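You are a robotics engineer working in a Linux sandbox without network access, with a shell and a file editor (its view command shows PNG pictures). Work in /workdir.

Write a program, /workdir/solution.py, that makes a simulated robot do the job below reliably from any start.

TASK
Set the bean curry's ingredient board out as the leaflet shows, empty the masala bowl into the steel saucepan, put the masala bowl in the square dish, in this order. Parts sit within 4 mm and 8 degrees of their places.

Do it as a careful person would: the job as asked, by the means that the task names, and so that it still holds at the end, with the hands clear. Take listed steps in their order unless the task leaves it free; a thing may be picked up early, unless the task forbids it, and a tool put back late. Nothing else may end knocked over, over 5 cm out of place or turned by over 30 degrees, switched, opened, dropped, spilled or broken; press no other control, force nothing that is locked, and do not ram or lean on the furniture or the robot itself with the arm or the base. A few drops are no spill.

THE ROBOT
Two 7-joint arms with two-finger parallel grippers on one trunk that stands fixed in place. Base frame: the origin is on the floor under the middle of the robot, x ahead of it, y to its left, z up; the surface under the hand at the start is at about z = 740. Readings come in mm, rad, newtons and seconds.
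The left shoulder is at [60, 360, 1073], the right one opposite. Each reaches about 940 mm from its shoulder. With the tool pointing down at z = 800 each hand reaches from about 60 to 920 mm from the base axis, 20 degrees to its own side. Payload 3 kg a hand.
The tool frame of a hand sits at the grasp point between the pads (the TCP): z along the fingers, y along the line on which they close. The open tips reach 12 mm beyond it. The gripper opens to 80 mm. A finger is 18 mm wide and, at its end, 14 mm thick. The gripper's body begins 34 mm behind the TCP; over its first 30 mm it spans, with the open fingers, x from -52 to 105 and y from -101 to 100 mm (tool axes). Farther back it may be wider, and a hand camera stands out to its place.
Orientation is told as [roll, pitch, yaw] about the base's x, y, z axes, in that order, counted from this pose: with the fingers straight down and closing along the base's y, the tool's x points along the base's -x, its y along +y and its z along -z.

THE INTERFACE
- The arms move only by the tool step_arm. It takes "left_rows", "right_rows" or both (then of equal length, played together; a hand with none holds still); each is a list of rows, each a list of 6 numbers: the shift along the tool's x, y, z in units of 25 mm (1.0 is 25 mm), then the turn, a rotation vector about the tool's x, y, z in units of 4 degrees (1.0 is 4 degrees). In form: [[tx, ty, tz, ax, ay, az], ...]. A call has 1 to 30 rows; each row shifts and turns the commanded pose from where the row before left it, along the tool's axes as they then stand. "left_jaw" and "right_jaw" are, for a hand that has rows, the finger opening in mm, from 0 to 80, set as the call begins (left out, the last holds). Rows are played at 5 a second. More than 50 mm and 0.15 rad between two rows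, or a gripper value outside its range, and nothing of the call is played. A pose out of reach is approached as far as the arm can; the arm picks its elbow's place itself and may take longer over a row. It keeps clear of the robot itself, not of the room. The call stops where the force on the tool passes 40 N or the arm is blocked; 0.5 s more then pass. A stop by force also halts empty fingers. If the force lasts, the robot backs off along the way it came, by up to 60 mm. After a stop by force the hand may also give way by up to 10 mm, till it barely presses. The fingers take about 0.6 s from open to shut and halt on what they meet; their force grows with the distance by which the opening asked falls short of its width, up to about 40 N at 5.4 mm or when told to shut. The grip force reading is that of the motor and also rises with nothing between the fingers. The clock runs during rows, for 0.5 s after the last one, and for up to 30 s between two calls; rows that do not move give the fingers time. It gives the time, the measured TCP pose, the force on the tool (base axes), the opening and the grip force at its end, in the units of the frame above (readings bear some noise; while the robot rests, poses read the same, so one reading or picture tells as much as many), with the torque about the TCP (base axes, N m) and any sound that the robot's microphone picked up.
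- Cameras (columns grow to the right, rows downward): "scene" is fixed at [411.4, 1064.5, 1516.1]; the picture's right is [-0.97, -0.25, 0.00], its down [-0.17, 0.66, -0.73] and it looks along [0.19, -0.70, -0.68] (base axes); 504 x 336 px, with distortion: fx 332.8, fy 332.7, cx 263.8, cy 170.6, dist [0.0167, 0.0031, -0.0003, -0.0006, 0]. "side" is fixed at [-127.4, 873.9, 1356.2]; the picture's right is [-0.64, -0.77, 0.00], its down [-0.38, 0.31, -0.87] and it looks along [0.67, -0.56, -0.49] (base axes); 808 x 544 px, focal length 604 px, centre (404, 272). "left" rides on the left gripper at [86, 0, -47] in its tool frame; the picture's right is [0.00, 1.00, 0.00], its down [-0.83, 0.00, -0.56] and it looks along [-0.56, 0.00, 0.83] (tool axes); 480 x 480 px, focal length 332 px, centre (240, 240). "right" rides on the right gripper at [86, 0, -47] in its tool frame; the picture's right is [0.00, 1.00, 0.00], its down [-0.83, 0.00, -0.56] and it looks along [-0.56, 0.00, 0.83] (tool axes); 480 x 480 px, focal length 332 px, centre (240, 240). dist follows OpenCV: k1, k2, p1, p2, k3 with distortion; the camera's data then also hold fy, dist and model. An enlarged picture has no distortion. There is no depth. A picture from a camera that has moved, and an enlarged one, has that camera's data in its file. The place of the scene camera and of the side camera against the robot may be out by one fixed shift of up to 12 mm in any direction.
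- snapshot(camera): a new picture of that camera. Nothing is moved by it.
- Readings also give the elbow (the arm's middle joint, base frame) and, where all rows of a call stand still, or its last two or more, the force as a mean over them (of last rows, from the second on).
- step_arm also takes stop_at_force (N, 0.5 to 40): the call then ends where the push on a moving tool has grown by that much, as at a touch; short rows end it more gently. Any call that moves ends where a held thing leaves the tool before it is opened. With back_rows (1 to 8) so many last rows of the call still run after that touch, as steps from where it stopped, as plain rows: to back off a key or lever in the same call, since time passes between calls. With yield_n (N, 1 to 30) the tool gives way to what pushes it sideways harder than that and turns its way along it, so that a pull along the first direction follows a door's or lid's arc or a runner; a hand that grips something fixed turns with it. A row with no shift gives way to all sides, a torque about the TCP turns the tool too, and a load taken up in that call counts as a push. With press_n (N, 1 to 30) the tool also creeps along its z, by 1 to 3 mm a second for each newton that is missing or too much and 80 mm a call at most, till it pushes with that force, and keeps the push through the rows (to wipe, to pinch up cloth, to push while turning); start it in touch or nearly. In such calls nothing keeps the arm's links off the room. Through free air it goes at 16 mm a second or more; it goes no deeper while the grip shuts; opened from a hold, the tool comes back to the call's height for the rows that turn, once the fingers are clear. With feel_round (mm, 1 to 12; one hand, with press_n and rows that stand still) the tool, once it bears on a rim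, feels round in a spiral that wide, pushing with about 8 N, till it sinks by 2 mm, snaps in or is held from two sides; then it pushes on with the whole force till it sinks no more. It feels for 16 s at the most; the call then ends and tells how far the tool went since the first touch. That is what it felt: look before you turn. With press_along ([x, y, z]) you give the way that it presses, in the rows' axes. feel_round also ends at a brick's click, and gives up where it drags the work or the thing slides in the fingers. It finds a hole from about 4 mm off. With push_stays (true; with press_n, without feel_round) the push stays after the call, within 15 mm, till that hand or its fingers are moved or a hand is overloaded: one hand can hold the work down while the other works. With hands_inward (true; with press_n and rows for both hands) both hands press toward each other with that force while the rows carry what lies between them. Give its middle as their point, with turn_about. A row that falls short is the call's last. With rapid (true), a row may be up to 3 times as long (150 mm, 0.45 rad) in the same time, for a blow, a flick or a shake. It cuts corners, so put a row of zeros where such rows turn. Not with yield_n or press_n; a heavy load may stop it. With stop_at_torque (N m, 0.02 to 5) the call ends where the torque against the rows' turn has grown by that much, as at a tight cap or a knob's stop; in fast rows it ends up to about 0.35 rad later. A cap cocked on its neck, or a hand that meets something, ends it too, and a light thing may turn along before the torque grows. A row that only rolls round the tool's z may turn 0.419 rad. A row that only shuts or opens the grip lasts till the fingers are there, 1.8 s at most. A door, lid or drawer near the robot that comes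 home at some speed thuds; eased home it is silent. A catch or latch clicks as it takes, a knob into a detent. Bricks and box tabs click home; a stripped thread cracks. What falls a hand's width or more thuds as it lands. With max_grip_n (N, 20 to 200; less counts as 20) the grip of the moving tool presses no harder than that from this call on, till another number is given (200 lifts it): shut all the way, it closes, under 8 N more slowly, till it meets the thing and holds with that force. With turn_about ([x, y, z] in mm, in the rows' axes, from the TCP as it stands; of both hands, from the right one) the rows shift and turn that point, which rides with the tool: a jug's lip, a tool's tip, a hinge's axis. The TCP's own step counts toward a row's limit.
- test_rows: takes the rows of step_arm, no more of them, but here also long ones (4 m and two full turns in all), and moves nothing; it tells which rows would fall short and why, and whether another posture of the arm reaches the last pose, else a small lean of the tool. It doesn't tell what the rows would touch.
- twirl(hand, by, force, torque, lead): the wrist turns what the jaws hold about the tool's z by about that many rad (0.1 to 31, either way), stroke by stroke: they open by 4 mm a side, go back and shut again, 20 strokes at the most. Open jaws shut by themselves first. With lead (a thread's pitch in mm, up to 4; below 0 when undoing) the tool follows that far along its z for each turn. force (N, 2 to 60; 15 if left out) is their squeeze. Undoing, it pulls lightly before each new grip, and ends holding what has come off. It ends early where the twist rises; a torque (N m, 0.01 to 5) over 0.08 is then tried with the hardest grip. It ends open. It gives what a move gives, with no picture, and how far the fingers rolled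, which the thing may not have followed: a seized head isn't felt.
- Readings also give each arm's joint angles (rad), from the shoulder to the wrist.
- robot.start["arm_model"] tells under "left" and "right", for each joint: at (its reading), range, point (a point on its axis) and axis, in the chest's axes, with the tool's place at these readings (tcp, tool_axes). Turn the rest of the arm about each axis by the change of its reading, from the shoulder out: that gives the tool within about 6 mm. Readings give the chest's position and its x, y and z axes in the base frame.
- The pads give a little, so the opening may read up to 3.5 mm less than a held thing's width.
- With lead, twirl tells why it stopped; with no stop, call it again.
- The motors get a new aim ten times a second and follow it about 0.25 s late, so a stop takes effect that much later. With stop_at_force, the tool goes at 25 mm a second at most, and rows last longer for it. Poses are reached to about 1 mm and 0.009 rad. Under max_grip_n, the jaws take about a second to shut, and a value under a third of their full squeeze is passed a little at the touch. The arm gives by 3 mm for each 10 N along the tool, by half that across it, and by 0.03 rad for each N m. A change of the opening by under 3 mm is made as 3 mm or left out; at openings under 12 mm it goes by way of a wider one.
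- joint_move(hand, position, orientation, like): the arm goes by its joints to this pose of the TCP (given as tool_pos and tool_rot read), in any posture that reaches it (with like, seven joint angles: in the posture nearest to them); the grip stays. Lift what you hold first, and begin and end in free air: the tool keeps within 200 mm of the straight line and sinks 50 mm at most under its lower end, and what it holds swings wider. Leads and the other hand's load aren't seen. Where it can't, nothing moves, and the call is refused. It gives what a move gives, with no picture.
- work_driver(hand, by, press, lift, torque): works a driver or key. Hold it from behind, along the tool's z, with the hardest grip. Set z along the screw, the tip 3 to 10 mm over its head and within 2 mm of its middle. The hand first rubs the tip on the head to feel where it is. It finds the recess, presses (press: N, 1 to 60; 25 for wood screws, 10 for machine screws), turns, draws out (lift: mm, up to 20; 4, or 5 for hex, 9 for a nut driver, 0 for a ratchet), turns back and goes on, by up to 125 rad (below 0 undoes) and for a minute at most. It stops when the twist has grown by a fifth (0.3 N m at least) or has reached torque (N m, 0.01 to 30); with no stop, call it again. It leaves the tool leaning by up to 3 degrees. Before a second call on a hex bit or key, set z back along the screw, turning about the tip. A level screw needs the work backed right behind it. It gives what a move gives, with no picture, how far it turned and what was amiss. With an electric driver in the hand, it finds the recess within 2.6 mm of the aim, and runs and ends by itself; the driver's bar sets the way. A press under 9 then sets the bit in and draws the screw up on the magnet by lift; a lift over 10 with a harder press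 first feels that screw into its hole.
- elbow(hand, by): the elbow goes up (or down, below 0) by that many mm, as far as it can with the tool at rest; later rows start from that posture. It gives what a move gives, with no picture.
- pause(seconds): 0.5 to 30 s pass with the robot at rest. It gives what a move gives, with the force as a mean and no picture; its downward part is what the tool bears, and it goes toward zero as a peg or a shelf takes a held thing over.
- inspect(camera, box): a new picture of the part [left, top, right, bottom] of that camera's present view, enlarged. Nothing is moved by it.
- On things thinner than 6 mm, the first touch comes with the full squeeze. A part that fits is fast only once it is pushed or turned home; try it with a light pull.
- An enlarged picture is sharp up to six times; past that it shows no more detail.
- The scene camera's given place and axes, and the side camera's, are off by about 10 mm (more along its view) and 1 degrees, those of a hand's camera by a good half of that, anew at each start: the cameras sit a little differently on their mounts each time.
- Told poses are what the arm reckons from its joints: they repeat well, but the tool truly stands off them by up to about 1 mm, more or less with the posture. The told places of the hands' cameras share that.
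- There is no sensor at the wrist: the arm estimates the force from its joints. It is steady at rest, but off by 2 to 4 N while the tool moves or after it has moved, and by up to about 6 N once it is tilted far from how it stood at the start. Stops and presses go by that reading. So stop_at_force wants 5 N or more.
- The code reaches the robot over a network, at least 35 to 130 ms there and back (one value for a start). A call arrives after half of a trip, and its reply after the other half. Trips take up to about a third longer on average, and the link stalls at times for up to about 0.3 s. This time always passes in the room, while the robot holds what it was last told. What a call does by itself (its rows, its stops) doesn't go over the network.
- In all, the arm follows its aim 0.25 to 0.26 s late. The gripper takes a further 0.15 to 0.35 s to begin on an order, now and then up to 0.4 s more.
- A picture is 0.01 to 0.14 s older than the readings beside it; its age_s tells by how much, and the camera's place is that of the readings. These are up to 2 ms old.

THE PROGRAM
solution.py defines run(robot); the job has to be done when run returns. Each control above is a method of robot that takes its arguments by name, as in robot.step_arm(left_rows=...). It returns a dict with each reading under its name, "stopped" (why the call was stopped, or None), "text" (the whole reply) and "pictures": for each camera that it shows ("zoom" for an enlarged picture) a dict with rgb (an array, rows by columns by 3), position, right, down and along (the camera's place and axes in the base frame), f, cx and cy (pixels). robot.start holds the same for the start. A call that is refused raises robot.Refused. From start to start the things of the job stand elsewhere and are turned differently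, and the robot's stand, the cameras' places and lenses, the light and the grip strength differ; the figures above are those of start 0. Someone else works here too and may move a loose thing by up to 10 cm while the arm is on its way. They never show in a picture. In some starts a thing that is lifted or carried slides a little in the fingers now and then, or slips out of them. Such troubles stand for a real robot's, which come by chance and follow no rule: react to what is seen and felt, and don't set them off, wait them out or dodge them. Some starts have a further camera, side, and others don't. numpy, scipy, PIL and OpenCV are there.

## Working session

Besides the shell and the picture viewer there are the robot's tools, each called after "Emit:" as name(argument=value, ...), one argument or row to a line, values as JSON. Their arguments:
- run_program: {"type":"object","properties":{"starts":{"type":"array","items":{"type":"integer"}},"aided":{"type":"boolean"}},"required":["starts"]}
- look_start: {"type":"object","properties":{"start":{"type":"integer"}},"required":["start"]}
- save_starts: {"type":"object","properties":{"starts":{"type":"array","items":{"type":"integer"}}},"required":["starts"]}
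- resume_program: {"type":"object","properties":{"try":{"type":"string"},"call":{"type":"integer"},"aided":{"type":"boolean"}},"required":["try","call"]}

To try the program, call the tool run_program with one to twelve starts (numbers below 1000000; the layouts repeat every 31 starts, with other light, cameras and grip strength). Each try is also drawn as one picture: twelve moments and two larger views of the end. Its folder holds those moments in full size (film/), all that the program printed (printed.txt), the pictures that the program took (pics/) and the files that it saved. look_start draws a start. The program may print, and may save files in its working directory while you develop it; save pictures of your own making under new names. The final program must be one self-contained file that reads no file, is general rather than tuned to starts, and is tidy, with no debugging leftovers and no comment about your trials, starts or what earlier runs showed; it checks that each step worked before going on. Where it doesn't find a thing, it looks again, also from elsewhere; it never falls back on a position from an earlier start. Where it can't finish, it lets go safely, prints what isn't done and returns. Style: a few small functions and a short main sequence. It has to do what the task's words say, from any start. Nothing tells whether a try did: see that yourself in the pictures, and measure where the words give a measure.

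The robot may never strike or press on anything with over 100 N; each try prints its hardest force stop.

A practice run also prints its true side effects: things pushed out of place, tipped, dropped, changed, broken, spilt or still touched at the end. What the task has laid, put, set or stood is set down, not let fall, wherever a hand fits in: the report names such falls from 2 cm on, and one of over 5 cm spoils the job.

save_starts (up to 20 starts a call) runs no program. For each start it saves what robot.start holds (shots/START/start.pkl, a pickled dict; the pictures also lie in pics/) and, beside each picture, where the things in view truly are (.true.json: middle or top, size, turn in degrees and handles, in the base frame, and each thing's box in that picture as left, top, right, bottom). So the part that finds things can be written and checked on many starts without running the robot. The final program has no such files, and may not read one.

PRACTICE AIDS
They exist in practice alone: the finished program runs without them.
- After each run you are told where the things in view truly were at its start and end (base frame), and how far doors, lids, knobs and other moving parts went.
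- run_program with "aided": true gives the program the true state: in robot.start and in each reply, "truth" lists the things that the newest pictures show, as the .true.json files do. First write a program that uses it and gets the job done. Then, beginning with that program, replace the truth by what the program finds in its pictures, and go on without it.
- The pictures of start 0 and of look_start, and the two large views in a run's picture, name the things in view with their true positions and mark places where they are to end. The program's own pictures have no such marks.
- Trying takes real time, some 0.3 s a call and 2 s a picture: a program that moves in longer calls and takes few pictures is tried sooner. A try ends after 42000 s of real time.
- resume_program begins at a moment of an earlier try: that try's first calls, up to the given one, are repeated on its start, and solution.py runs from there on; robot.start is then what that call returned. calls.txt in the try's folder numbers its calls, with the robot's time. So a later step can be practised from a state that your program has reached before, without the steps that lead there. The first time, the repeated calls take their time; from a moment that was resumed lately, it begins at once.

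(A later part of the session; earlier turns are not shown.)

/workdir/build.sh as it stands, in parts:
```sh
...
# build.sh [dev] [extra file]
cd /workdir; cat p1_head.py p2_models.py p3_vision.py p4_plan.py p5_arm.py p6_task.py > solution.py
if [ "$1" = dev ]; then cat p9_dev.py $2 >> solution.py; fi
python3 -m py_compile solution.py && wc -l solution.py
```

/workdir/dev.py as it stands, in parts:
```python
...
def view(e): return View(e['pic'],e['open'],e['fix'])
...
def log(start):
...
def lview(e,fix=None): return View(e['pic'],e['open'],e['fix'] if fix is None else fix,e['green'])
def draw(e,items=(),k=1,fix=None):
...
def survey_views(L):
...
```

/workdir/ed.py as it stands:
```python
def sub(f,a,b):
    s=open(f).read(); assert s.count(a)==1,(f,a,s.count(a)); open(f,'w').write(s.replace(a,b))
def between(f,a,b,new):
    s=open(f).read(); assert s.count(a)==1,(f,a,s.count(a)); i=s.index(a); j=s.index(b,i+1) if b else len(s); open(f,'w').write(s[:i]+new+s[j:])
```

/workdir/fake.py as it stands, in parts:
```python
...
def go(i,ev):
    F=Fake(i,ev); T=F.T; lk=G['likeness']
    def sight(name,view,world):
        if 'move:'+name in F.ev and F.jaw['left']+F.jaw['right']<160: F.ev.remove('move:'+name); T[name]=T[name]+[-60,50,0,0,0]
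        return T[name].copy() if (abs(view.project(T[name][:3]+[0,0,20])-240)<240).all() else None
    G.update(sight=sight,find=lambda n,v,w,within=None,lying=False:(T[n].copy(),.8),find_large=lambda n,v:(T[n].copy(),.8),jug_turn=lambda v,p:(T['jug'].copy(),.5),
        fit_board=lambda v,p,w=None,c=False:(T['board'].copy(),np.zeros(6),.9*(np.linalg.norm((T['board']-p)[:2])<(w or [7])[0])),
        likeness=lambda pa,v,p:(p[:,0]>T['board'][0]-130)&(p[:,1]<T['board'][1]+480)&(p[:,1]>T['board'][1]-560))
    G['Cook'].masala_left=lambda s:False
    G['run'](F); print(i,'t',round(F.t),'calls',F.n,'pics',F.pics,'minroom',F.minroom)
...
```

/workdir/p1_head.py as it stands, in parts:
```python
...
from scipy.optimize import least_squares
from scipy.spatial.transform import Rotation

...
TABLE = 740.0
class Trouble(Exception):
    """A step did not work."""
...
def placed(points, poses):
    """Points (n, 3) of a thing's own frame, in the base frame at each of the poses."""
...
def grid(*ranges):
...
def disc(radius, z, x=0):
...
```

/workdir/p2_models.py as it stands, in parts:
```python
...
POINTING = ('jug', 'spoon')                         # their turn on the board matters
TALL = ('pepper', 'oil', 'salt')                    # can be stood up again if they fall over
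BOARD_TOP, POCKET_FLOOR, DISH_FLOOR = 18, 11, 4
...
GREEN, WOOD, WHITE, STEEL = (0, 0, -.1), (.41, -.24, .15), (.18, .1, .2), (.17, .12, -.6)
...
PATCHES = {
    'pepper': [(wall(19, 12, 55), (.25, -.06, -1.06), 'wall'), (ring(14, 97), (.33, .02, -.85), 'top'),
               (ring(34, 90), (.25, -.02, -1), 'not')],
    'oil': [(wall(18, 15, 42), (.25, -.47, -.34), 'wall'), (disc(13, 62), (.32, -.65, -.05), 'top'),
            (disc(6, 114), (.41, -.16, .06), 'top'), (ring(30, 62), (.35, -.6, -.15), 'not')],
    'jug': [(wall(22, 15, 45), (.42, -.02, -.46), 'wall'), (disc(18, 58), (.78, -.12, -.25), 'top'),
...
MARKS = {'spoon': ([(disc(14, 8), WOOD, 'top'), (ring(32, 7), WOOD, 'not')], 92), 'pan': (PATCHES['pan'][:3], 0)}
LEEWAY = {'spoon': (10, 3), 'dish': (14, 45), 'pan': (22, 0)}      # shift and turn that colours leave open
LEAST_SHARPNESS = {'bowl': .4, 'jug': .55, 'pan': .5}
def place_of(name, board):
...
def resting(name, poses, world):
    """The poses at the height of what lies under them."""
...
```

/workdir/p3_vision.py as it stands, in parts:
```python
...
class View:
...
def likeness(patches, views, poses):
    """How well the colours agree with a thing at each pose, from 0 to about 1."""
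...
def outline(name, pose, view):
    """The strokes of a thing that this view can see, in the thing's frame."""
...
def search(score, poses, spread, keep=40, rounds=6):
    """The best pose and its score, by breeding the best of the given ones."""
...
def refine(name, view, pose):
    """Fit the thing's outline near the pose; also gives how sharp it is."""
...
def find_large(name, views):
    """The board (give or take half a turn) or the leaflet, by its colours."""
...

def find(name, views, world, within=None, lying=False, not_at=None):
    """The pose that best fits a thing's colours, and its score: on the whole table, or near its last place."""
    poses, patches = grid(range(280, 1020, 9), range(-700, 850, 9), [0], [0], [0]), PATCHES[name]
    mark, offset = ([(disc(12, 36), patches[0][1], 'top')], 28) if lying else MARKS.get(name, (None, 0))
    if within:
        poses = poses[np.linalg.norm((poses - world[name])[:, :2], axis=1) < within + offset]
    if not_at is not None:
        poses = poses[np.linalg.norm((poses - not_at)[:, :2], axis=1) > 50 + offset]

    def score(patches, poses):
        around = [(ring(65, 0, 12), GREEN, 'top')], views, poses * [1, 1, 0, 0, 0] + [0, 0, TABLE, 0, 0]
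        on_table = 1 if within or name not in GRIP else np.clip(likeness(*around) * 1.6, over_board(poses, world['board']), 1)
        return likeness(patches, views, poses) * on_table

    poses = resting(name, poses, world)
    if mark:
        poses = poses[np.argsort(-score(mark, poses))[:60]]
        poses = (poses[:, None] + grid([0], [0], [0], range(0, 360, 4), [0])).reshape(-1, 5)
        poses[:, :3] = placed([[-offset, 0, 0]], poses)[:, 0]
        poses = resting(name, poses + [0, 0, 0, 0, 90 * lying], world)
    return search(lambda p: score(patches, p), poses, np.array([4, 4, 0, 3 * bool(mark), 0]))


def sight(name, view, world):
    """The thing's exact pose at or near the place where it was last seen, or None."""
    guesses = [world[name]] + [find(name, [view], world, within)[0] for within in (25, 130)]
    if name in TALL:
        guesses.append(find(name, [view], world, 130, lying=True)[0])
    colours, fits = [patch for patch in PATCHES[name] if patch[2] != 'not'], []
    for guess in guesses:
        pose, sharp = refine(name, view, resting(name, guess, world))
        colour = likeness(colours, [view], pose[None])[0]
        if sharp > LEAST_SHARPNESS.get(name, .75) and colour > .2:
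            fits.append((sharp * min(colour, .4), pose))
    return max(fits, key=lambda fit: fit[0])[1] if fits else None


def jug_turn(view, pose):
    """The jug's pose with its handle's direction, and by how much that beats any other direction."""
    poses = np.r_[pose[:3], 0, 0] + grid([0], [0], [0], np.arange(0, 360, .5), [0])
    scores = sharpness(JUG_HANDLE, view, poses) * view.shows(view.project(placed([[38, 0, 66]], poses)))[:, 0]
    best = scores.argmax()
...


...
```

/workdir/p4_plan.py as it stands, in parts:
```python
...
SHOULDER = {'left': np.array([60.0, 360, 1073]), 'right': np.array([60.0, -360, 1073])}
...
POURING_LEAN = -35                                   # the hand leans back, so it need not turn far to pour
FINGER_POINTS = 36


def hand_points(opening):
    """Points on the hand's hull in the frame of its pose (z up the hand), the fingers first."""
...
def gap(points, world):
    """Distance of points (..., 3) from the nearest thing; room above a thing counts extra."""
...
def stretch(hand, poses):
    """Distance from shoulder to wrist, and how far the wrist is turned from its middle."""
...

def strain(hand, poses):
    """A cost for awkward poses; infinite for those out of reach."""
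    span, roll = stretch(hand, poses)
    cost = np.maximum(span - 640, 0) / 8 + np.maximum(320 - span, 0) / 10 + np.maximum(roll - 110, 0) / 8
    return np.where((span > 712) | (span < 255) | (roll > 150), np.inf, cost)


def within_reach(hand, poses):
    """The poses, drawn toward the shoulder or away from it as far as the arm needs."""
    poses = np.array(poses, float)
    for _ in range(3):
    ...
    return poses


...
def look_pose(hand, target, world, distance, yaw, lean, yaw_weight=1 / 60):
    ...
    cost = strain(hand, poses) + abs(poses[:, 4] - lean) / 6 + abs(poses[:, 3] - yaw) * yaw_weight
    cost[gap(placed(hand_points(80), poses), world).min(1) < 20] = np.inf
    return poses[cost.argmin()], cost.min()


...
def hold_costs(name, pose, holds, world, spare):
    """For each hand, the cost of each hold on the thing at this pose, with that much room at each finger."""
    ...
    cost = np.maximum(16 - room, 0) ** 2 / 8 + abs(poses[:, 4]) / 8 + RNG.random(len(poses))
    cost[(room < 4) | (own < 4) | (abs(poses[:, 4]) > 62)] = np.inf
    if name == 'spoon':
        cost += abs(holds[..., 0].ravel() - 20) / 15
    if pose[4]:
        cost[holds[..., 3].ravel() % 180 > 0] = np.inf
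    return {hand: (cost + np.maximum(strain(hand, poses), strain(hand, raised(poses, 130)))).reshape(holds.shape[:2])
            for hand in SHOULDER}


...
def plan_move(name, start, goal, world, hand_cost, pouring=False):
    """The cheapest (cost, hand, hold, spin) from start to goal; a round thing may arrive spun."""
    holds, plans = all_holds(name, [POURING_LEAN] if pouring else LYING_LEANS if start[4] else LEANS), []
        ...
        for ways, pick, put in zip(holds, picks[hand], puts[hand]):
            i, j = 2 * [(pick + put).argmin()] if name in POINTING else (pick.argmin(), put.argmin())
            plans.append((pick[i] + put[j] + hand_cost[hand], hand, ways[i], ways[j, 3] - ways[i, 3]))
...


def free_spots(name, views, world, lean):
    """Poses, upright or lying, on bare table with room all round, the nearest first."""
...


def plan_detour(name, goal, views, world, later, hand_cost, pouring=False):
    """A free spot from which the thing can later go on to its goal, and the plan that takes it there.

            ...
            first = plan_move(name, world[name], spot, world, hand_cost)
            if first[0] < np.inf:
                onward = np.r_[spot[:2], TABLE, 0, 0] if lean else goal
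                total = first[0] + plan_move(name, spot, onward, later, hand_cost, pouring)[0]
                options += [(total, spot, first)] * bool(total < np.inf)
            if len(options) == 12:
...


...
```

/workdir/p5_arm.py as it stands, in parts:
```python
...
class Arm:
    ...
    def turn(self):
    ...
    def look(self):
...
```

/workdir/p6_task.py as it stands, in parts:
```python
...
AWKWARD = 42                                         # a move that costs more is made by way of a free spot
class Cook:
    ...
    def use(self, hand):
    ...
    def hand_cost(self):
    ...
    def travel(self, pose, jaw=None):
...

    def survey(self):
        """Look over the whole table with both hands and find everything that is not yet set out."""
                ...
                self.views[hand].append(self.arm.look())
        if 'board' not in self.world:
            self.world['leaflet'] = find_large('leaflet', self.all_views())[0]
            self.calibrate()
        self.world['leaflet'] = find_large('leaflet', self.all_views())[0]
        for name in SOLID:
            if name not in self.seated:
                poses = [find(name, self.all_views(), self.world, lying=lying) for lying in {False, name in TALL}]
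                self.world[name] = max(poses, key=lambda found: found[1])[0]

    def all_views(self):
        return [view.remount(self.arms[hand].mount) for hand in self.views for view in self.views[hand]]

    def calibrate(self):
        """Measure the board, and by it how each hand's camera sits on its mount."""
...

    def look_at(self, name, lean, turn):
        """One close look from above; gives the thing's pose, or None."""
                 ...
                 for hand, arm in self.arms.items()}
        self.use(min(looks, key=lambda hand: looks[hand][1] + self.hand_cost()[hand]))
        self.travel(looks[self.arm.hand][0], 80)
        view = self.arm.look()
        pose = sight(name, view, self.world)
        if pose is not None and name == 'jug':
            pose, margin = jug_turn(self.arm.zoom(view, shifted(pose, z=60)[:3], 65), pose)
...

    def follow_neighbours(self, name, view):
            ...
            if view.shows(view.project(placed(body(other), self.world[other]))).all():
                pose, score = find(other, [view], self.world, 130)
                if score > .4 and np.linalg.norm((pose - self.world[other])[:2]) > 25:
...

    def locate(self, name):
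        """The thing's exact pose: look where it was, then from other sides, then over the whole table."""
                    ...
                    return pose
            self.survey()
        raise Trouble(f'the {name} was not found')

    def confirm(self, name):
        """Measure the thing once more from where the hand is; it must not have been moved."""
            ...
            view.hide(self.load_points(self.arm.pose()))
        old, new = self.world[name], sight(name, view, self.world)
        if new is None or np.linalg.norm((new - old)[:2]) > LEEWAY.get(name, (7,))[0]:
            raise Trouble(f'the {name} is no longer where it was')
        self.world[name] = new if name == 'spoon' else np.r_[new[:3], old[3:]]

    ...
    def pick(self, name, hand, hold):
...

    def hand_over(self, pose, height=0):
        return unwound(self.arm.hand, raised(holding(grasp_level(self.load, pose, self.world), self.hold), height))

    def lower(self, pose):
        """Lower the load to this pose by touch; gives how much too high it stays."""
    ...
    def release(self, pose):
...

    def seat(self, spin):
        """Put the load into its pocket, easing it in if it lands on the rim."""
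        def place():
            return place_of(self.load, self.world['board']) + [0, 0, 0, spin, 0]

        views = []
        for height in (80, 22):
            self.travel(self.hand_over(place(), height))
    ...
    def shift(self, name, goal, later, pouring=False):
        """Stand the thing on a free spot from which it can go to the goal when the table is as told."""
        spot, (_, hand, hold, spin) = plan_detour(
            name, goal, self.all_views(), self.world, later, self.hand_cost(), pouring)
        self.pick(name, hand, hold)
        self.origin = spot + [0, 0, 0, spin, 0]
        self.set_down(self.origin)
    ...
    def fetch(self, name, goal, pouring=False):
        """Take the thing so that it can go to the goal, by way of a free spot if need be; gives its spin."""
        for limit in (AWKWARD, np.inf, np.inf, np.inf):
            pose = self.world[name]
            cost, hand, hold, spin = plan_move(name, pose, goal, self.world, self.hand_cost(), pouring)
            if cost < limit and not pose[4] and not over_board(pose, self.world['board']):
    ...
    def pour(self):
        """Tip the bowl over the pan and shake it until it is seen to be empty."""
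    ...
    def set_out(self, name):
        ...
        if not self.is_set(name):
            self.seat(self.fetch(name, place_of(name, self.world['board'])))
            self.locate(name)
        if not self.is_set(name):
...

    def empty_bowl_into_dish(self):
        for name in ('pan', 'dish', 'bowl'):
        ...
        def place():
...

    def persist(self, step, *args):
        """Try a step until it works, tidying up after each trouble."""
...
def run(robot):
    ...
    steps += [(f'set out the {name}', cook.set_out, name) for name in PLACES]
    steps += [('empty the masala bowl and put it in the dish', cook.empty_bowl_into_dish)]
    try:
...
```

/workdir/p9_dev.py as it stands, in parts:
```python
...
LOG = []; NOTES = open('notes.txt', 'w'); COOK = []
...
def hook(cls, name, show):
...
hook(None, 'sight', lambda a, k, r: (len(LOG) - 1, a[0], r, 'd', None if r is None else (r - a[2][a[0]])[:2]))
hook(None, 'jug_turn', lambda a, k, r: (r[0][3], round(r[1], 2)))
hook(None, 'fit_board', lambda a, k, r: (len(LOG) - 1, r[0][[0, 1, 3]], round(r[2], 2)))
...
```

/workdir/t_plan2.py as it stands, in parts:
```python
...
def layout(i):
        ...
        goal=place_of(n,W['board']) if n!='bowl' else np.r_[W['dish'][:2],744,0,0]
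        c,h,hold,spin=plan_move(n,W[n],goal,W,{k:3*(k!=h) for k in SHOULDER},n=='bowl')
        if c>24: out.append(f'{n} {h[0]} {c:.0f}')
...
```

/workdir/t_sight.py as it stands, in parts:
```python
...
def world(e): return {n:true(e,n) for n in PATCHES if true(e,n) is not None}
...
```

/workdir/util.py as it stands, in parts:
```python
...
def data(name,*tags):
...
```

View /workdir/v/a.png

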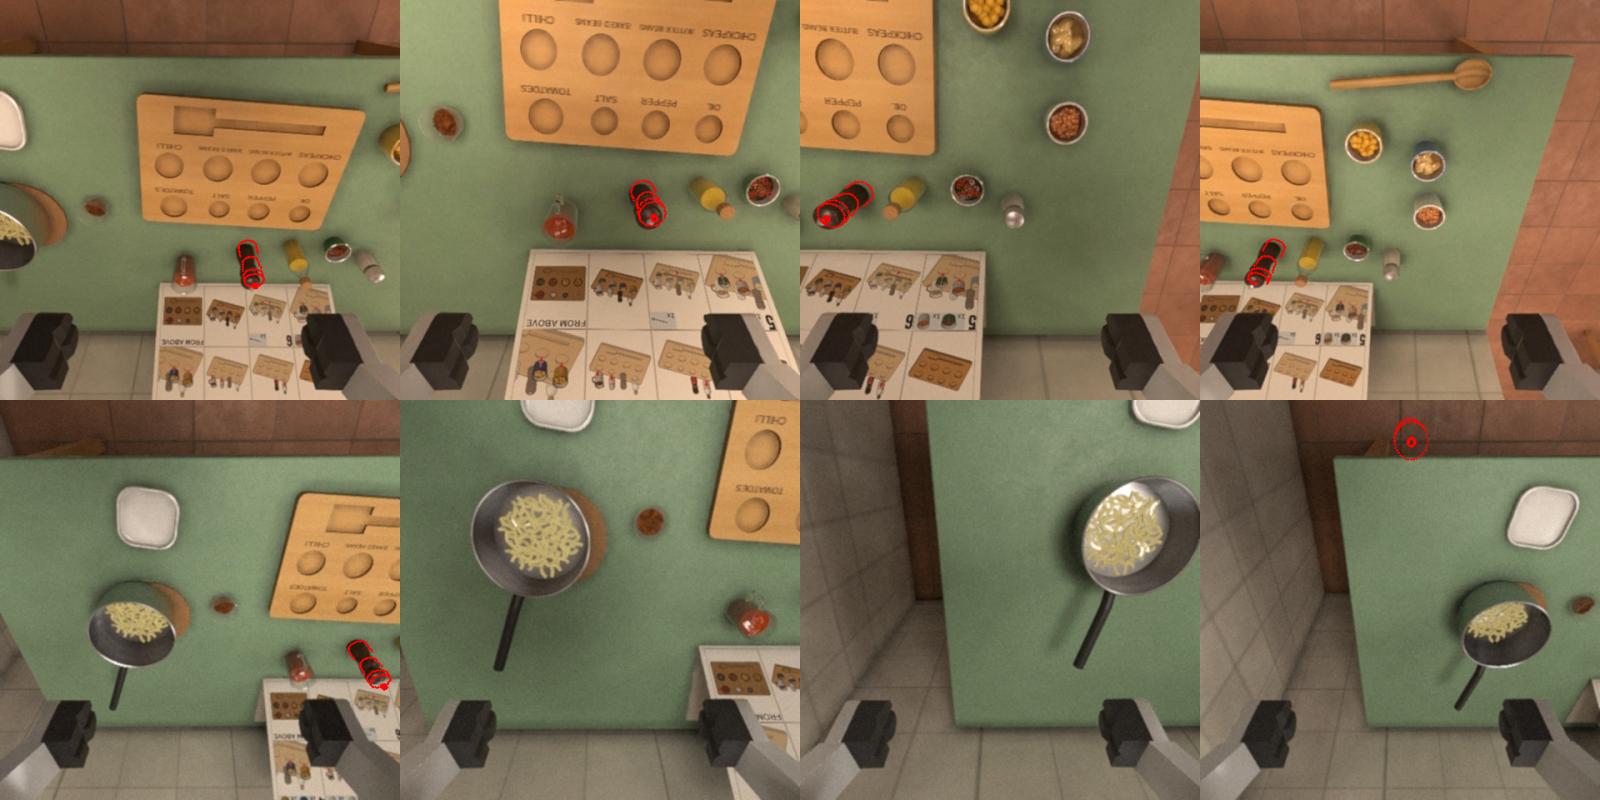

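```bash
cd /workdir && python3 - <<'E'
from ed import *
between('p3_vision.py','def find(name','def sight(','''def table_top(views):
    """The table as an area: a function that tells how far inside it each spot lies."""
    spots = grid(range(250, 1150, 15), range(-900, 1000, 15), [TABLE], [0], [0])
    sides = ConvexHull(spots[likeness([(disc(10, 0), GREEN, 'top')], views, spots) > .8, :2]).equations
    return lambda spots: -(spots[:, :2] @ sides[:, :2].T + sides[:, 2]).max(1)


def near(pose, radius):
    return lambda spots: radius - np.linalg.norm((spots - pose)[:, :2], axis=1)


def find(name, views, world, area, lying=False):
    """The pose in this area that best fits a thing's colours, and its score."""
    poses, patches = grid(range(280, 1020, 9), range(-700, 850, 9), [TABLE], [0], [0]), PATCHES[name]
    mark, offset = ([(disc(12, 36), patches[0][1], 'top')], 28) if lying else MARKS.get(name, (None, 0))
    poses = resting(name, poses[area(poses) > -offset], world)
    if mark:
        poses = poses[np.argsort(-likeness(mark, views, poses))[:60]]
        poses = (poses[:, None] + grid([0], [0], [0], range(0, 360, 4), [0])).reshape(-1, 5)
        poses[:, :3] = placed([[-offset, 0, 0]], poses)[:, 0]
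        poses = resting(name, poses + [0, 0, 0, 0, 90 * lying], world)
    return search(lambda p: likeness(patches, views, p), poses, np.array([4, 4, 0, 3 * bool(mark), 0]))


def find_all(views, world, known, missed):
    """Find the things that are not known, each clear of those before it and of where it was missed."""
    table, found = table_top(views), {name: world[name] for name in ('leaflet', *known)}
    for name in SEARCH_ORDER:
        taken = {**found, name: world[name]} if name == missed else found

        def area(spots):
            return np.minimum(table(spots), gap(spots[:, :3], taken)) - 12

        if name not in known:
            fits = [find(name, views, world, area, lying) for lying in {False, name in TALL}]
            found[name] = max(fits, key=lambda fit: fit[1])[0]
    return found


''')
sub('p3_vision.py',"[find(name, [view], world, within)[0] for within in (25, 130)]","[find(name, [view], world, near(world[name], radius))[0] for radius in (25, 130)]")
sub('p3_vision.py',"find(name, [view], world, 130, lying=True)","find(name, [view], world, near(world[name], 130), lying=True)")
sub('p1_head.py',"from scipy.spatial.transform","from scipy.spatial import ConvexHull\nfrom scipy.spatial.transform")
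sub('p2_models.py',"LEEWAY = ","SEARCH_ORDER = ('dish', 'pan', 'spoon', 'oil', 'jug', 'bowl', 'chickpeas', 'baked beans', 'butter beans',\n                'chilli', 'salt', 'pepper')          # those that are hardest to mistake come first\nLEEWAY = ")
sub('p6_task.py',"find(other, [view], self.world, 130)","find(other, [view], self.world, near(self.world[other], 130))")
between('p6_task.py',"        if 'board' not in self.world:","    def all_views","""        self.world['leaflet'] = find_large('leaflet', self.all_views())[0]
        if 'board' not in self.world:
            self.calibrate()
            self.world['leaflet'] = find_large('leaflet', self.all_views())[0]
        self.world.update(find_all(self.all_views(), self.world, self.seated, missed))

""")
sub('p6_task.py',"def survey(self):","def survey(self, missed=None):")
sub('p6_task.py',"            self.survey()\n","            self.survey(name)\n")
E
cat > t_survey.py <<'E'
from t_plan2 import *
import sys,itertools
def sets():
    if 'old' in sys.argv:
        for s,g in itertools.groupby(data('survey'),lambda e:e['start']): yield s,[view(e) for e in g]
    for a in sys.argv[1:]:
        if a.isdigit(): yield int(a),survey_views(log(int(a)))
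for s,V in sets():
    W=layout(s%31); out=[]; table=table_top(V); found={'leaflet':W['leaflet']}
    for n in SEARCH_ORDER:
        if n not in W: continue
        ar=lambda sp:np.minimum(table(sp),gap(sp[:,:3],found))-12; ar2=lambda sp:np.minimum(ar(sp),-near(W[n],150 if n in('spoon','pan','dish') else 55)(sp))
        p,sc=find(n,V,W,ar); f,fs=find(n,V,W,ar2); e=np.linalg.norm((p-W[n])[:2])
        if n in TALL:
            q,qs=find(n,V,W,ar,lying=True)
            if qs>fs: f,fs=q,qs
        found[n]=p
        if e>20 or fs>.7*sc: out.append(f'{n} e{e:.0f} {sc:.2f}/{fs:.2f}@{f[0]:.0f},{f[1]:.0f}{"L" if f[4] else ""}')
    g=grid(range(200,1200,10),range(-900,1000,10),[740],[0],[0]); g=g[table(g)>0]
    print(s,g.min(0)[:2],g.max(0)[:2],out,flush=True)
E
time python3 t_survey.py old 62 70
```

```text
0 [ 410. -470.] [1080.  800.] ['spoon e5 0.78/0.78@418,574']
11 [ 450. -620.] [1130.  650.] ['spoon e2 0.94/0.94@625,238', 'salt e3 0.77/0.60@952,292L']
32 [ 410. -620.] [1080.  650.] ['spoon e1 0.92/0.92@648,261', 'salt e3 0.71/0.63@939,299L']
33 [ 410. -490.] [1080.  800.] ['spoon e5 0.94/0.94@539,394']
34 [ 360. -640.] [1040.  650.] ['spoon e10 0.92/0.92@529,230']
35 [ 410. -530.] [1080.  740.] ['spoon e2 0.96/0.96@555,358', 'salt e3 0.67/0.53@901,346L']
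37 [ 410. -470.] [1080.  800.] ['spoon e4 0.95/0.95@538,404']
38 [ 410. -680.] [1080.  590.] ['spoon e4 0.93/0.93@419,354']
40 [ 450. -530.] [1130.  740.] ['spoon e6 0.97/0.97@597,353', 'salt e5 0.72/0.56@1008,397L', 'pepper e10 0.73/0.51@481,603L']
41 [ 450. -470.] [1130.  790.] ['spoon e3 0.96/0.96@634,380', 'salt e4 0.71/0.50@493,628L', 'pepper e3 0.66/0.48@485,555']
43 [ 450. -620.] [1130.  650.] ['spoon e6 0.94/0.94@632,237']
44 [ 350. -530.] [1040.  740.] ['spoon e6 0.92/0.92@531,340', 'pepper e3 0.64/0.52@370,-529']
45 [ 450. -530.] [1130.  740.] ['spoon e2 0.96/0.96@624,343', 'pepper e6 0.66/0.47@474,226L']
46 [ 450. -580.] [1130.  700.] ['spoon e2 0.96/0.96@614,286', 'salt e1 0.62/0.55@837,332L']
62 [ 410. -470.] [1100.  790.] ['spoon e7 0.89/0.89@421,572', 'salt e10 0.68/0.47@797,555L', 'pepper e9 0.51/0.50@466,-505L']
70 [ 500. -680.] [1130.  590.] ['spoon e2 0.93/0.93@686,170', 'pepper e3 0.57/0.42@861,193L']
real	2m22.172s
user	2m23.298s
sys	0m1.674s
```

```bash
cd /workdir && python3 - <<'E'
from ed import *
sub('p3_vision.py',"for lying in {False, name in TALL}]","for lying in {False, name == missed in TALL}]")
# soft limits
sub('p4_plan.py',"FINGER_POINTS = 36\n","FINGER_POINTS = 36\nBLOCKED = 1000                                       # the cost of what can't be done\n")
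between('p4_plan.py','def strain(','def within_reach','''def strain(hand, poses):
    """A cost for awkward poses, for those out of reach, and for those where the other arm waits."""
    span, roll = stretch(hand, poses)
    cost = np.maximum(span - 640, 0) / 8 + np.maximum(320 - span, 0) / 10 + np.maximum(roll - 110, 0) / 8
    across = placed([[0, 0, 150]], poses)[:, 0, 1] * -np.sign(SHOULDER[hand][1])
    return cost + BLOCKED * ((span > 712) | (span < 255) | (roll > 150) | (across > 240))


''')
sub('p4_plan.py',"    cost[gap(placed(hand_points(80), poses), world).min(1) < 20] = np.inf\n","    cost += BLOCKED * (gap(placed(hand_points(80), poses), world).min(1) < 20)\n")
sub('p4_plan.py',"    cost[(room < 4) | (own < 4) | (abs(poses[:, 4]) > 62)] = np.inf\n","    cost += BLOCKED * ((room < 4) | (own < 4) | (abs(poses[:, 4]) > 62))\n")
sub('p4_plan.py',"        cost[holds[..., 3].ravel() % 180 > 0] = np.inf\n","        cost += BLOCKED * (abs(np.sin(np.radians(holds[..., 3].ravel()))) > .1)\n")
sub('p4_plan.py',"The cheapest (cost, hand, hold, spin) from start to goal; a round thing may arrive spun.","The cheapest (cost, hand, hold) from start to goal; a round thing may arrive at any turn.")
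between('p4_plan.py',"            i, j = 2 *","def free_spots",'''            cost = pick + (put if name in POINTING else put.min()) + hand_cost[hand]
            plans.append((cost.min(), hand, ways[cost.argmin()]))
    return min(plans, key=lambda plan: plan[0])


def best_turn(name, goal, hand, hold, world):
    """The goal of a round thing, turned so that the hand that holds it has the most room."""
    if name in POINTING or goal[4]:
        return goal
    turns = grid([0], [0], [0], range(0, 360, 10), [0])
    return goal + turns[hold_costs(name, goal, hold + turns[None], world, 4.5)[hand].argmin()]


''')
sub('p4_plan.py',"if first[0] < np.inf:","if first[0] < BLOCKED:")
sub('p4_plan.py',"bool(total < np.inf)","bool(total < BLOCKED)")
sub('p6_task.py',"spot, (_, hand, hold, spin) = plan_detour(\n            name, goal,","spot, (_, hand, hold) = plan_detour(name, goal,")
sub('p6_task.py',"self.origin = spot + [0, 0, 0, spin, 0]","self.origin = self.turned(spot)")
sub('p6_task.py',"by way of a free spot if need be; gives its spin.","by way of a free spot if need be.")
sub('p6_task.py',"(AWKWARD, np.inf, np.inf, np.inf)","(AWKWARD, BLOCKED, BLOCKED, BLOCKED)")
sub('p6_task.py',"cost, hand, hold, spin = plan_move","cost, hand, hold = plan_move")
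sub('p6_task.py',"""                self.pick(name, hand, hold)
                return spin""","""                return self.pick(name, hand, hold)""")
sub('p6_task.py',"    def hand_over(self","""    def turned(self, goal):
        return best_turn(self.load, goal, self.arm.hand, self.hold, self.world)

    def hand_over(self""")
sub('p6_task.py',"def seat(self, spin):","def seat(self):")
sub('p6_task.py',"""            return place_of(self.load, self.world['board']) + [0, 0, 0, spin, 0]

        views = []
""","""            return place_of(self.load, self.world['board']) + spin

        views, spin = [], 0
        spin = self.turned(place()) - place()
""")
sub('p6_task.py',"self.seat(self.fetch(name, place_of(name, self.world['board'])))","self.fetch(name, place_of(name, self.world['board']))\n            self.seat()")
sub('p6_task.py',"        self.world[name] = new if name == 'spoon' else np.r_[new[:3], old[3:]]","        self.world[name] = old + np.clip(new - old, -2.5, 2.5) * [1, 1, 0, name == 'spoon', 0]")
sub('p6_task.py',"""        self.use(min(looks, key=lambda hand: looks[hand][1] + self.hand_cost()[hand]))
        self.travel(looks[self.arm.hand][0], 80)
        view = self.arm.look()
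        pose = sight(name, view, self.world)
""","""        hand = min(looks, key=lambda hand: looks[hand][1] + self.hand_cost()[hand])
        if looks[hand][1] > BLOCKED:
            return None
        self.use(hand)
        self.travel(looks[hand][0], 80)
        view = self.arm.look()
        pose = self.sight(name, view)
""")
sub('p6_task.py',"old, new = self.world[name], sight(name, view, self.world)","old, new = self.world[name], self.sight(name, view)")
sub('p6_task.py',"    def look_at(self","""    def sight(self, name, view):
        return (sight_glass if name == 'bowl' and self.emptied else sight)(name, view, self.world)

    def look_at(self""")
sub('p3_vision.py',"def jug_turn(",'''def sight_glass(name, view, world):
    """The same for the emptied bowl, which shows nothing but its outline."""
    fits = [refine(name, view, resting(name, world[name] + step, world))
            for step in grid([-14, 0, 14], [-14, 0, 14], [0], [0], [0])]
    pose, sharp = max(fits, key=lambda fit: fit[1])
    return pose if sharp > .3 else None


def jug_turn(''')
between('p6_task.py',"    def empty_bowl_into_dish","    def persist",'''    def bowl_place(self):
        return np.r_[self.world['dish'][:2], TABLE + DISH_FLOOR, 0, 0]

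    def empty_bowl(self):
        for name in ('pan', 'dish', 'bowl'):
            self.locate(name)
        self.fetch('bowl', self.bowl_place(), pouring=True)
        self.pour()

    def put_bowl_in_dish(self):
        if not self.load:
            self.locate('dish')
            self.locate('bowl')
            self.fetch('bowl', self.bowl_place())
        spin = self.turned(self.bowl_place()) - self.bowl_place()
        self.travel(self.hand_over(self.bowl_place() + spin, 75))
        self.confirm('dish')
        if abs(self.lower(self.bowl_place() + spin)) > 6:
            raise Trouble('the bowl did not come down on the dish')
        self.release(self.bowl_place() + spin)
        if np.linalg.norm((self.locate('bowl') - self.bowl_place())[:2]) > 4:
            raise Trouble('the bowl is not in the middle of the dish')

''')
sub('p6_task.py',"[('empty the masala bowl and put it in the dish', cook.empty_bowl_into_dish)]","[('empty the masala bowl', cook.empty_bowl), ('put the bowl in the dish', cook.put_bowl_in_dish)]")
sub('p9_dev.py',"hook(None, 'jug_turn'","hook(None, 'sight_glass', lambda a, k, r: (len(LOG) - 1, r, None if r is None else ((r - a[2]['dish'])[:2], round(refine('bowl', a[1], r)[1], 2))))\nhook(None, 'jug_turn'")
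sub('fake.py',"find=lambda n,v,w,within=None,lying=False:(T[n].copy(),.8)","sight_glass=sight,table_top=lambda v:None,find=lambda n,v,w,a,lying=False:(T[n].copy(),.8)")
sub('t_plan2.py',"c,h,hold,spin=","c,h,hold=")
E
python3 fake.py 0,8,17 2>&1 | cut -c1-160 | tail; ./build.sh dev
```

```text
Done.
0 t 430 calls 165 pics 70 minroom (np.float64(1.9), 'oil', 136)
Done.
8 t 538 calls 188 pics 73 minroom (np.float64(1.1), 'oil', 207)
Done.
17 t 461 calls 175 pics 72 minroom (np.float64(1.1), 'oil', 155)
1153 solution.py
```

Emit:
run_program(
  starts=[62,63,67,79,90],
)

```text
start 62: the program ran to its end; ended at 1091 s after 598 calls; force stops 0; side effects: none; picture: runs/013_start62/film.png
truly, at the start (base frame, mm): ingredient board middle [568.0, 249.0, 749.0], turned -94.0 degrees; curry spoon middle [417.0, 578.0, 747.0], turned 94.0 degrees; oil cruet middle [758.0, 377.0, 797.0], turned -7.0 degrees; pepper grinder middle [775.0, 276.0, 795.0], turned -3.0 degrees; salt cellar middle [790.0, 546.0, 776.0], turned -102.0 degrees; tomato jug middle [797.0, 142.0, 778.0], turned -179.0 degrees; chickpea pot middle [508.0, 506.0, 765.0], turned -135.0 degrees; butter bean pot middle [542.0, 609.0, 765.0], turned -118.0 degrees; baked bean pot middle [648.0, 618.0, 765.0], turned -63.0 degrees; chilli dish middle [757.0, 471.0, 755.0], turned 178.0 degrees; masala bowl middle [654.0, -31.0, 757.0], turned 20.0 degrees; steel saucepan middle [733.0, -226.0, 795.0], turned -19.0 degrees; saucer top [477.0, -164.0, 744.0], turned -99.0 degrees; square dish middle [477.0, -164.0, 746.0], turned -99.0 degrees
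truly, at the end (base frame, mm): ingredient board middle [568.0, 249.0, 749.0], turned -94.0 degrees; curry spoon middle [417.0, 578.0, 747.0], turned 94.0 degrees; oil cruet middle [661.0, 372.0, 808.0], turned 38.0 degrees; pepper grinder middle [654.0, 289.0, 806.0], turned 162.0 degrees; salt cellar middle [649.0, 213.0, 787.0], turned -76.0 degrees; tomato jug middle [642.0, 113.0, 789.0], turned -94.0 degrees; chickpea pot middle [573.0, 378.0, 776.0], turned -70.0 degrees; butter bean pot middle [567.0, 292.0, 776.0], turned -33.0 degrees; baked bean pot middle [648.0, 618.0, 765.0], turned -63.0 degrees; chilli dish middle [554.0, 120.0, 766.0], turned -57.0 degrees; masala bowl middle [654.0, -31.0, 757.0], turned 20.0 degrees; steel saucepan middle [733.0, -226.0, 795.0], turned -19.0 degrees; saucer top [477.0, -164.0, 744.0], turned -99.0 degrees
Trouble: the chilli was not found.
Trouble: the chilli was not found.
Trouble: the chilli was not found.
Trouble: the chilli was not found.
Trouble: the chilli was not found.
Trouble: the chilli was not found.
Stopped: the chilli was not found.
Not done: set out the chilli, set out the baked beans, set out the spoon, empty the masala bowl, put the bowl in the dish

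start 63: the program ran to its end; ended at 726 s after 407 calls; force stops 0; side effects: none; picture: runs/013_start63/film.png
truly, at the start (base frame, mm): ingredient board middle [570.0, -6.0, 749.0], turned 92.0 degrees; curry spoon middle [648.0, 262.0, 747.0], turned 21.0 degrees; oil cruet middle [781.0, 25.0, 797.0], turned 99.0 degrees; pepper grinder middle [812.0, 245.0, 795.0], turned -72.0 degrees; salt cellar middle [592.0, 449.0, 776.0], turned 98.0 degrees; tomato jug middle [800.0, -134.0, 778.0], turned -63.0 degrees; chickpea pot middle [458.0, 531.0, 765.0], turned -177.0 degrees; butter bean pot middle [457.0, 307.0, 765.0], turned 180.0 degrees; baked bean pot middle [597.0, 381.0, 765.0], turned 179.0 degrees; chilli dish middle [487.0, 426.0, 755.0], turned -104.0 degrees; masala bowl middle [472.0, -249.0, 757.0], turned -80.0 degrees; steel saucepan middle [709.0, -357.0, 796.0], turned 164.0 degrees; saucer top [471.0, -376.0, 744.0], turned -96.0 degrees; cork mat middle [652.0, -308.0, 744.0], turned -91.0 degrees
truly, at the end (base frame, mm): ingredient board middle [570.0, -6.0, 749.0], turned 92.0 degrees; curry spoon middle [651.0, 258.0, 747.0], turned 19.0 degrees; oil cruet middle [492.0, -137.0, 808.0], turned 70.0 degrees; pepper grinder middle [488.0, -57.0, 806.0], turned -90.0 degrees; salt cellar middle [486.0, 22.0, 787.0], turned -20.0 degrees; tomato jug middle [483.0, 121.0, 789.0], turned 92.0 degrees; chickpea pot middle [578.0, -135.0, 776.0], turned 65.0 degrees; butter bean pot middle [575.0, -49.0, 776.0], turned 16.0 degrees; baked bean pot middle [574.0, 37.0, 776.0], turned 140.0 degrees; chilli dish middle [570.0, 123.0, 766.0], turned -123.0 degrees; masala bowl middle [472.0, -249.0, 757.0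], turned -80.0 degrees; steel saucepan middle [709.0, -357.0, 796.0], turned 164.0 degrees; saucer top [471.0, -376.0, 744.0], turned -96.0 degrees; leaflet middle [973.0, 94.0, 873.0], turned -88.0 degrees; square dish middle [471.0, -376.0, 746.0], turned -96.0 degrees
Trouble: the salt is not in the hand.
Trouble: the board is no longer where it was.
Trouble: the board is no longer where it was.
Trouble: the board is no longer where it was.
Trouble: the board is no longer where it was.
Trouble: the board is no longer where it was.
Trouble: the board is no longer where it was.
Stopped: the board is no longer where it was.
Not done: set out the spoon, empty the masala bowl, put the bowl in the dish

start 67: the program ran to its end; ended at 733 s after 410 calls; force stops 1, the hardest at 41 N; side effects: none; picture: runs/013_start67/film.png
truly, at the start (base frame, mm): ingredient board middle [667.0, 63.0, 749.0], turned -89.0 degrees; curry spoon middle [565.0, 289.0, 747.0], turned 3.0 degrees; oil cruet middle [736.0, 531.0, 797.0], turned -10.0 degrees; pepper grinder middle [878.0, 203.0, 795.0], turned 172.0 degrees; salt cellar middle [631.0, 372.0, 776.0], turned 117.0 degrees; tomato jug middle [853.0, 52.0, 778.0], turned 103.0 degrees; chickpea pot middle [748.0, 303.0, 765.0], turned -68.0 degrees; butter bean pot middle [539.0, 374.0, 765.0], turned -61.0 degrees; baked bean pot middle [869.0, 439.0, 765.0], turned -140.0 degrees; chilli dish middle [621.0, 490.0, 755.0], turned 151.0 degrees; masala bowl middle [508.0, -213.0, 757.0], turned -45.0 degrees; steel saucepan middle [778.0, -366.0, 795.0], turned -83.0 degrees; saucer top [549.0, -363.0, 744.0], turned -92.0 degrees; cork mat middle [720.0, -279.0, 744.0], turned -98.0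 degrees; square dish middle [549.0, -363.0, 746.0], turned -92.0 degrees
truly, at the end (base frame, mm): ingredient board middle [667.0, 63.0, 749.0], turned -89.0 degrees; curry spoon middle [566.0, 292.0, 747.0], turned 4.0 degrees; oil cruet middle [749.0, 194.0, 808.0], turned -49.0 degrees; pepper grinder middle [749.0, 112.0, 806.0], turned 132.0 degrees; salt cellar middle [751.0, 34.0, 787.0], turned 78.0 degrees; tomato jug middle [754.0, -66.0, 789.0], turned -88.0 degrees; chickpea pot middle [663.0, 192.0, 776.0], turned -27.0 degrees; butter bean pot middle [663.0, 106.0, 776.0], turned -20.0 degrees; baked bean pot middle [664.0, 21.0, 776.0], turned -131.0 degrees; chilli dish middle [666.0, -65.0, 766.0], turned -67.0 degrees; masala bowl middle [508.0, -213.0, 757.0], turned -45.0 degrees; steel saucepan middle [778.0, -366.0, 795.0], turned -83.0 degrees; saucer top [549.0, -363.0, 744.0], turned -92.0 degrees; square dish middle [549.0, -363.0, 746.0], turned -92.0 degrees
Trouble: the board is no longer where it was.
Trouble: the board is no longer where it was.
Trouble: the board is no longer where it was.
Trouble: the board is no longer where it was.
Trouble: the board is no longer where it was.
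Trouble: the board is no longer where it was.
Stopped: the board is no longer where it was.
Not done: set out the spoon, empty the masala bowl, put the bowl in the dish

start 79: the program ran to its end; ended at 577 s after 333 calls; force stops 0; side effects: none; picture: runs/013_start79/film.png
truly, at the start (base frame, mm): ingredient board middle [541.0, 5.0, 749.0], turned -92.0 degrees; curry spoon middle [600.0, 238.0, 747.0], turned 0.0 degrees; oil cruet middle [755.0, -32.0, 797.0], turned -49.0 degrees; pepper grinder middle [447.0, 415.0, 795.0], turned 87.0 degrees; salt cellar middle [850.0, 347.0, 776.0], turned 42.0 degrees; tomato jug middle [770.0, 71.0, 778.0], turned 165.0 degrees; chickpea pot middle [794.0, 159.0, 765.0], turned -82.0 degrees; butter bean pot middle [460.0, 326.0, 765.0], turned -104.0 degrees; baked bean pot middle [643.0, 313.0, 765.0], turned -75.0 degrees; chilli dish middle [599.0, 473.0, 755.0], turned 95.0 degrees; masala bowl middle [437.0, -244.0, 757.0], turned -64.0 degrees; steel saucepan middle [841.0, -371.0, 787.0], turned -15.0 degrees; saucer top [514.0, -386.0, 744.0], turned -80.0 degrees; square dish middle [514.0, -386.0, 746.0], turned -80.0 degrees; cork mat middle [702.0, -305.0, 744.0], turned -78.0 degrees
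truly, at the end (base frame, mm): ingredient board middle [541.0, 5.0, 749.0], turned -92.0 degrees; curry spoon middle [561.0, 301.0, 747.0], turned -1.0 degrees; oil cruet middle [630.0, 133.0, 808.0], turned -70.0 degrees; pepper grinder middle [627.0, 51.0, 806.0], turned -55.0 degrees; salt cellar middle [624.0, -29.0, 787.0], turned 60.0 degrees; tomato jug middle [622.0, -127.0, 789.0], turned -93.0 degrees; chickpea pot middle [542.0, 135.0, 776.0], turned -104.0 degrees; butter bean pot middle [540.0, 48.0, 776.0], turned -86.0 degrees; baked bean pot middle [536.0, -37.0, 776.0], turned -107.0 degrees; chilli dish middle [533.0, -123.0, 766.0], turned -117.0 degrees; masala bowl middle [437.0, -244.0, 757.0], turned -64.0 degrees; steel saucepan middle [841.0, -371.0, 787.0], turned -15.0 degrees; saucer top [514.0, -386.0, 744.0], turned -80.0 degrees; square dish middle [514.0, -386.0, 746.0], turned -80.0 degrees
Trouble: the chilli is not in the hand.
Trouble: the board is no longer where it was.
Trouble: the spoon is no longer where it was.
Trouble: the spoon is no longer where it was.
Trouble: the spoon is no longer where it was.
Trouble: the spoon is no longer where it was.
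Trouble: the spoon is no longer where it was.
Stopped: the spoon is no longer where it was.
Not done: set out the spoon, empty the masala bowl, put the bowl in the dish

start 90: the program ran to its end; ended at 403 s after 216 calls; force stops 0; side effects: none; picture: runs/013_start90/film.png
truly, at the start (base frame, mm): ingredient board middle [610.0, 66.0, 749.0], turned -89.0 degrees; curry spoon middle [630.0, 299.0, 747.0], turned 1.0 degrees; oil cruet middle [852.0, 127.0, 797.0], turned 119.0 degrees; pepper grinder middle [689.0, 371.0, 795.0], turned 20.0 degrees; salt cellar middle [848.0, 235.0, 776.0], turned -51.0 degrees; tomato jug middle [838.0, -13.0, 778.0], turned 90.0 degrees; chickpea pot middle [608.0, 445.0, 765.0], turned 4.0 degrees; butter bean pot middle [551.0, 550.0, 765.0], turned 157.0 degrees; baked bean pot middle [866.0, 337.0, 765.0], turned -72.0 degrees; chilli dish middle [709.0, 561.0, 755.0], turned 161.0 degrees; masala bowl middle [568.0, -203.0, 757.0], turned -39.0 degrees; steel saucepan middle [825.0, -313.0, 792.0], turned 10.0 degrees; saucer top [553.0, -374.0, 744.0], turned -98.0 degrees; square dish middle [553.0, -374.0, 746.0], turned -98.0 degrees
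truly, at the end (base frame, mm): ingredient board middle [610.0, 66.0, 749.0], turned -89.0 degrees; curry spoon middle [630.0, 299.0, 747.0], turned 1.0 degrees; oil cruet middle [691.0, 198.0, 808.0], turned 51.0 degrees; pepper grinder middle [693.0, 114.0, 806.0], turned -29.0 degrees; salt cellar middle [848.0, 235.0, 776.0], turned -51.0 degrees; tomato jug middle [786.0, 27.0, 761.0], turned 59.0 degrees; chickpea pot middle [608.0, 445.0, 765.0], turned 4.0 degrees; butter bean pot middle [551.0, 550.0, 765.0], turned 157.0 degrees; baked bean pot middle [866.0, 337.0, 765.0], turned -72.0 degrees; chilli dish middle [709.0, 561.0, 755.0], turned 161.0 degrees; masala bowl middle [568.0, -203.0, 757.0], turned -39.0 degrees; steel saucepan middle [825.0, -313.0, 792.0], turned 10.0 degrees; saucer top [553.0, -374.0, 744.0], turned -98.0 degrees; square dish middle [553.0, -374.0, 746.0], turned -98.0 degrees
Trouble: the right arm did not get there (stopped in row 3 (right hand): the held thing left the tool; the commanded pose is now the measured one).
Trouble: the jug was not found.
Trouble: the left arm did not get there (out of reach).
Trouble: the left arm did not get there (out of reach).
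Trouble: the left arm did not get there (out of reach).
Trouble: the left arm did not get there (out of reach).
Stopped: the left arm did not get there (out of reach).
Not done: set out the jug, set out the salt, set out the butter beans, set out the chickpeas, set out the chilli, set out the baked beans, set out the spoon, empty the masala bowl, put the bowl in the dish
```

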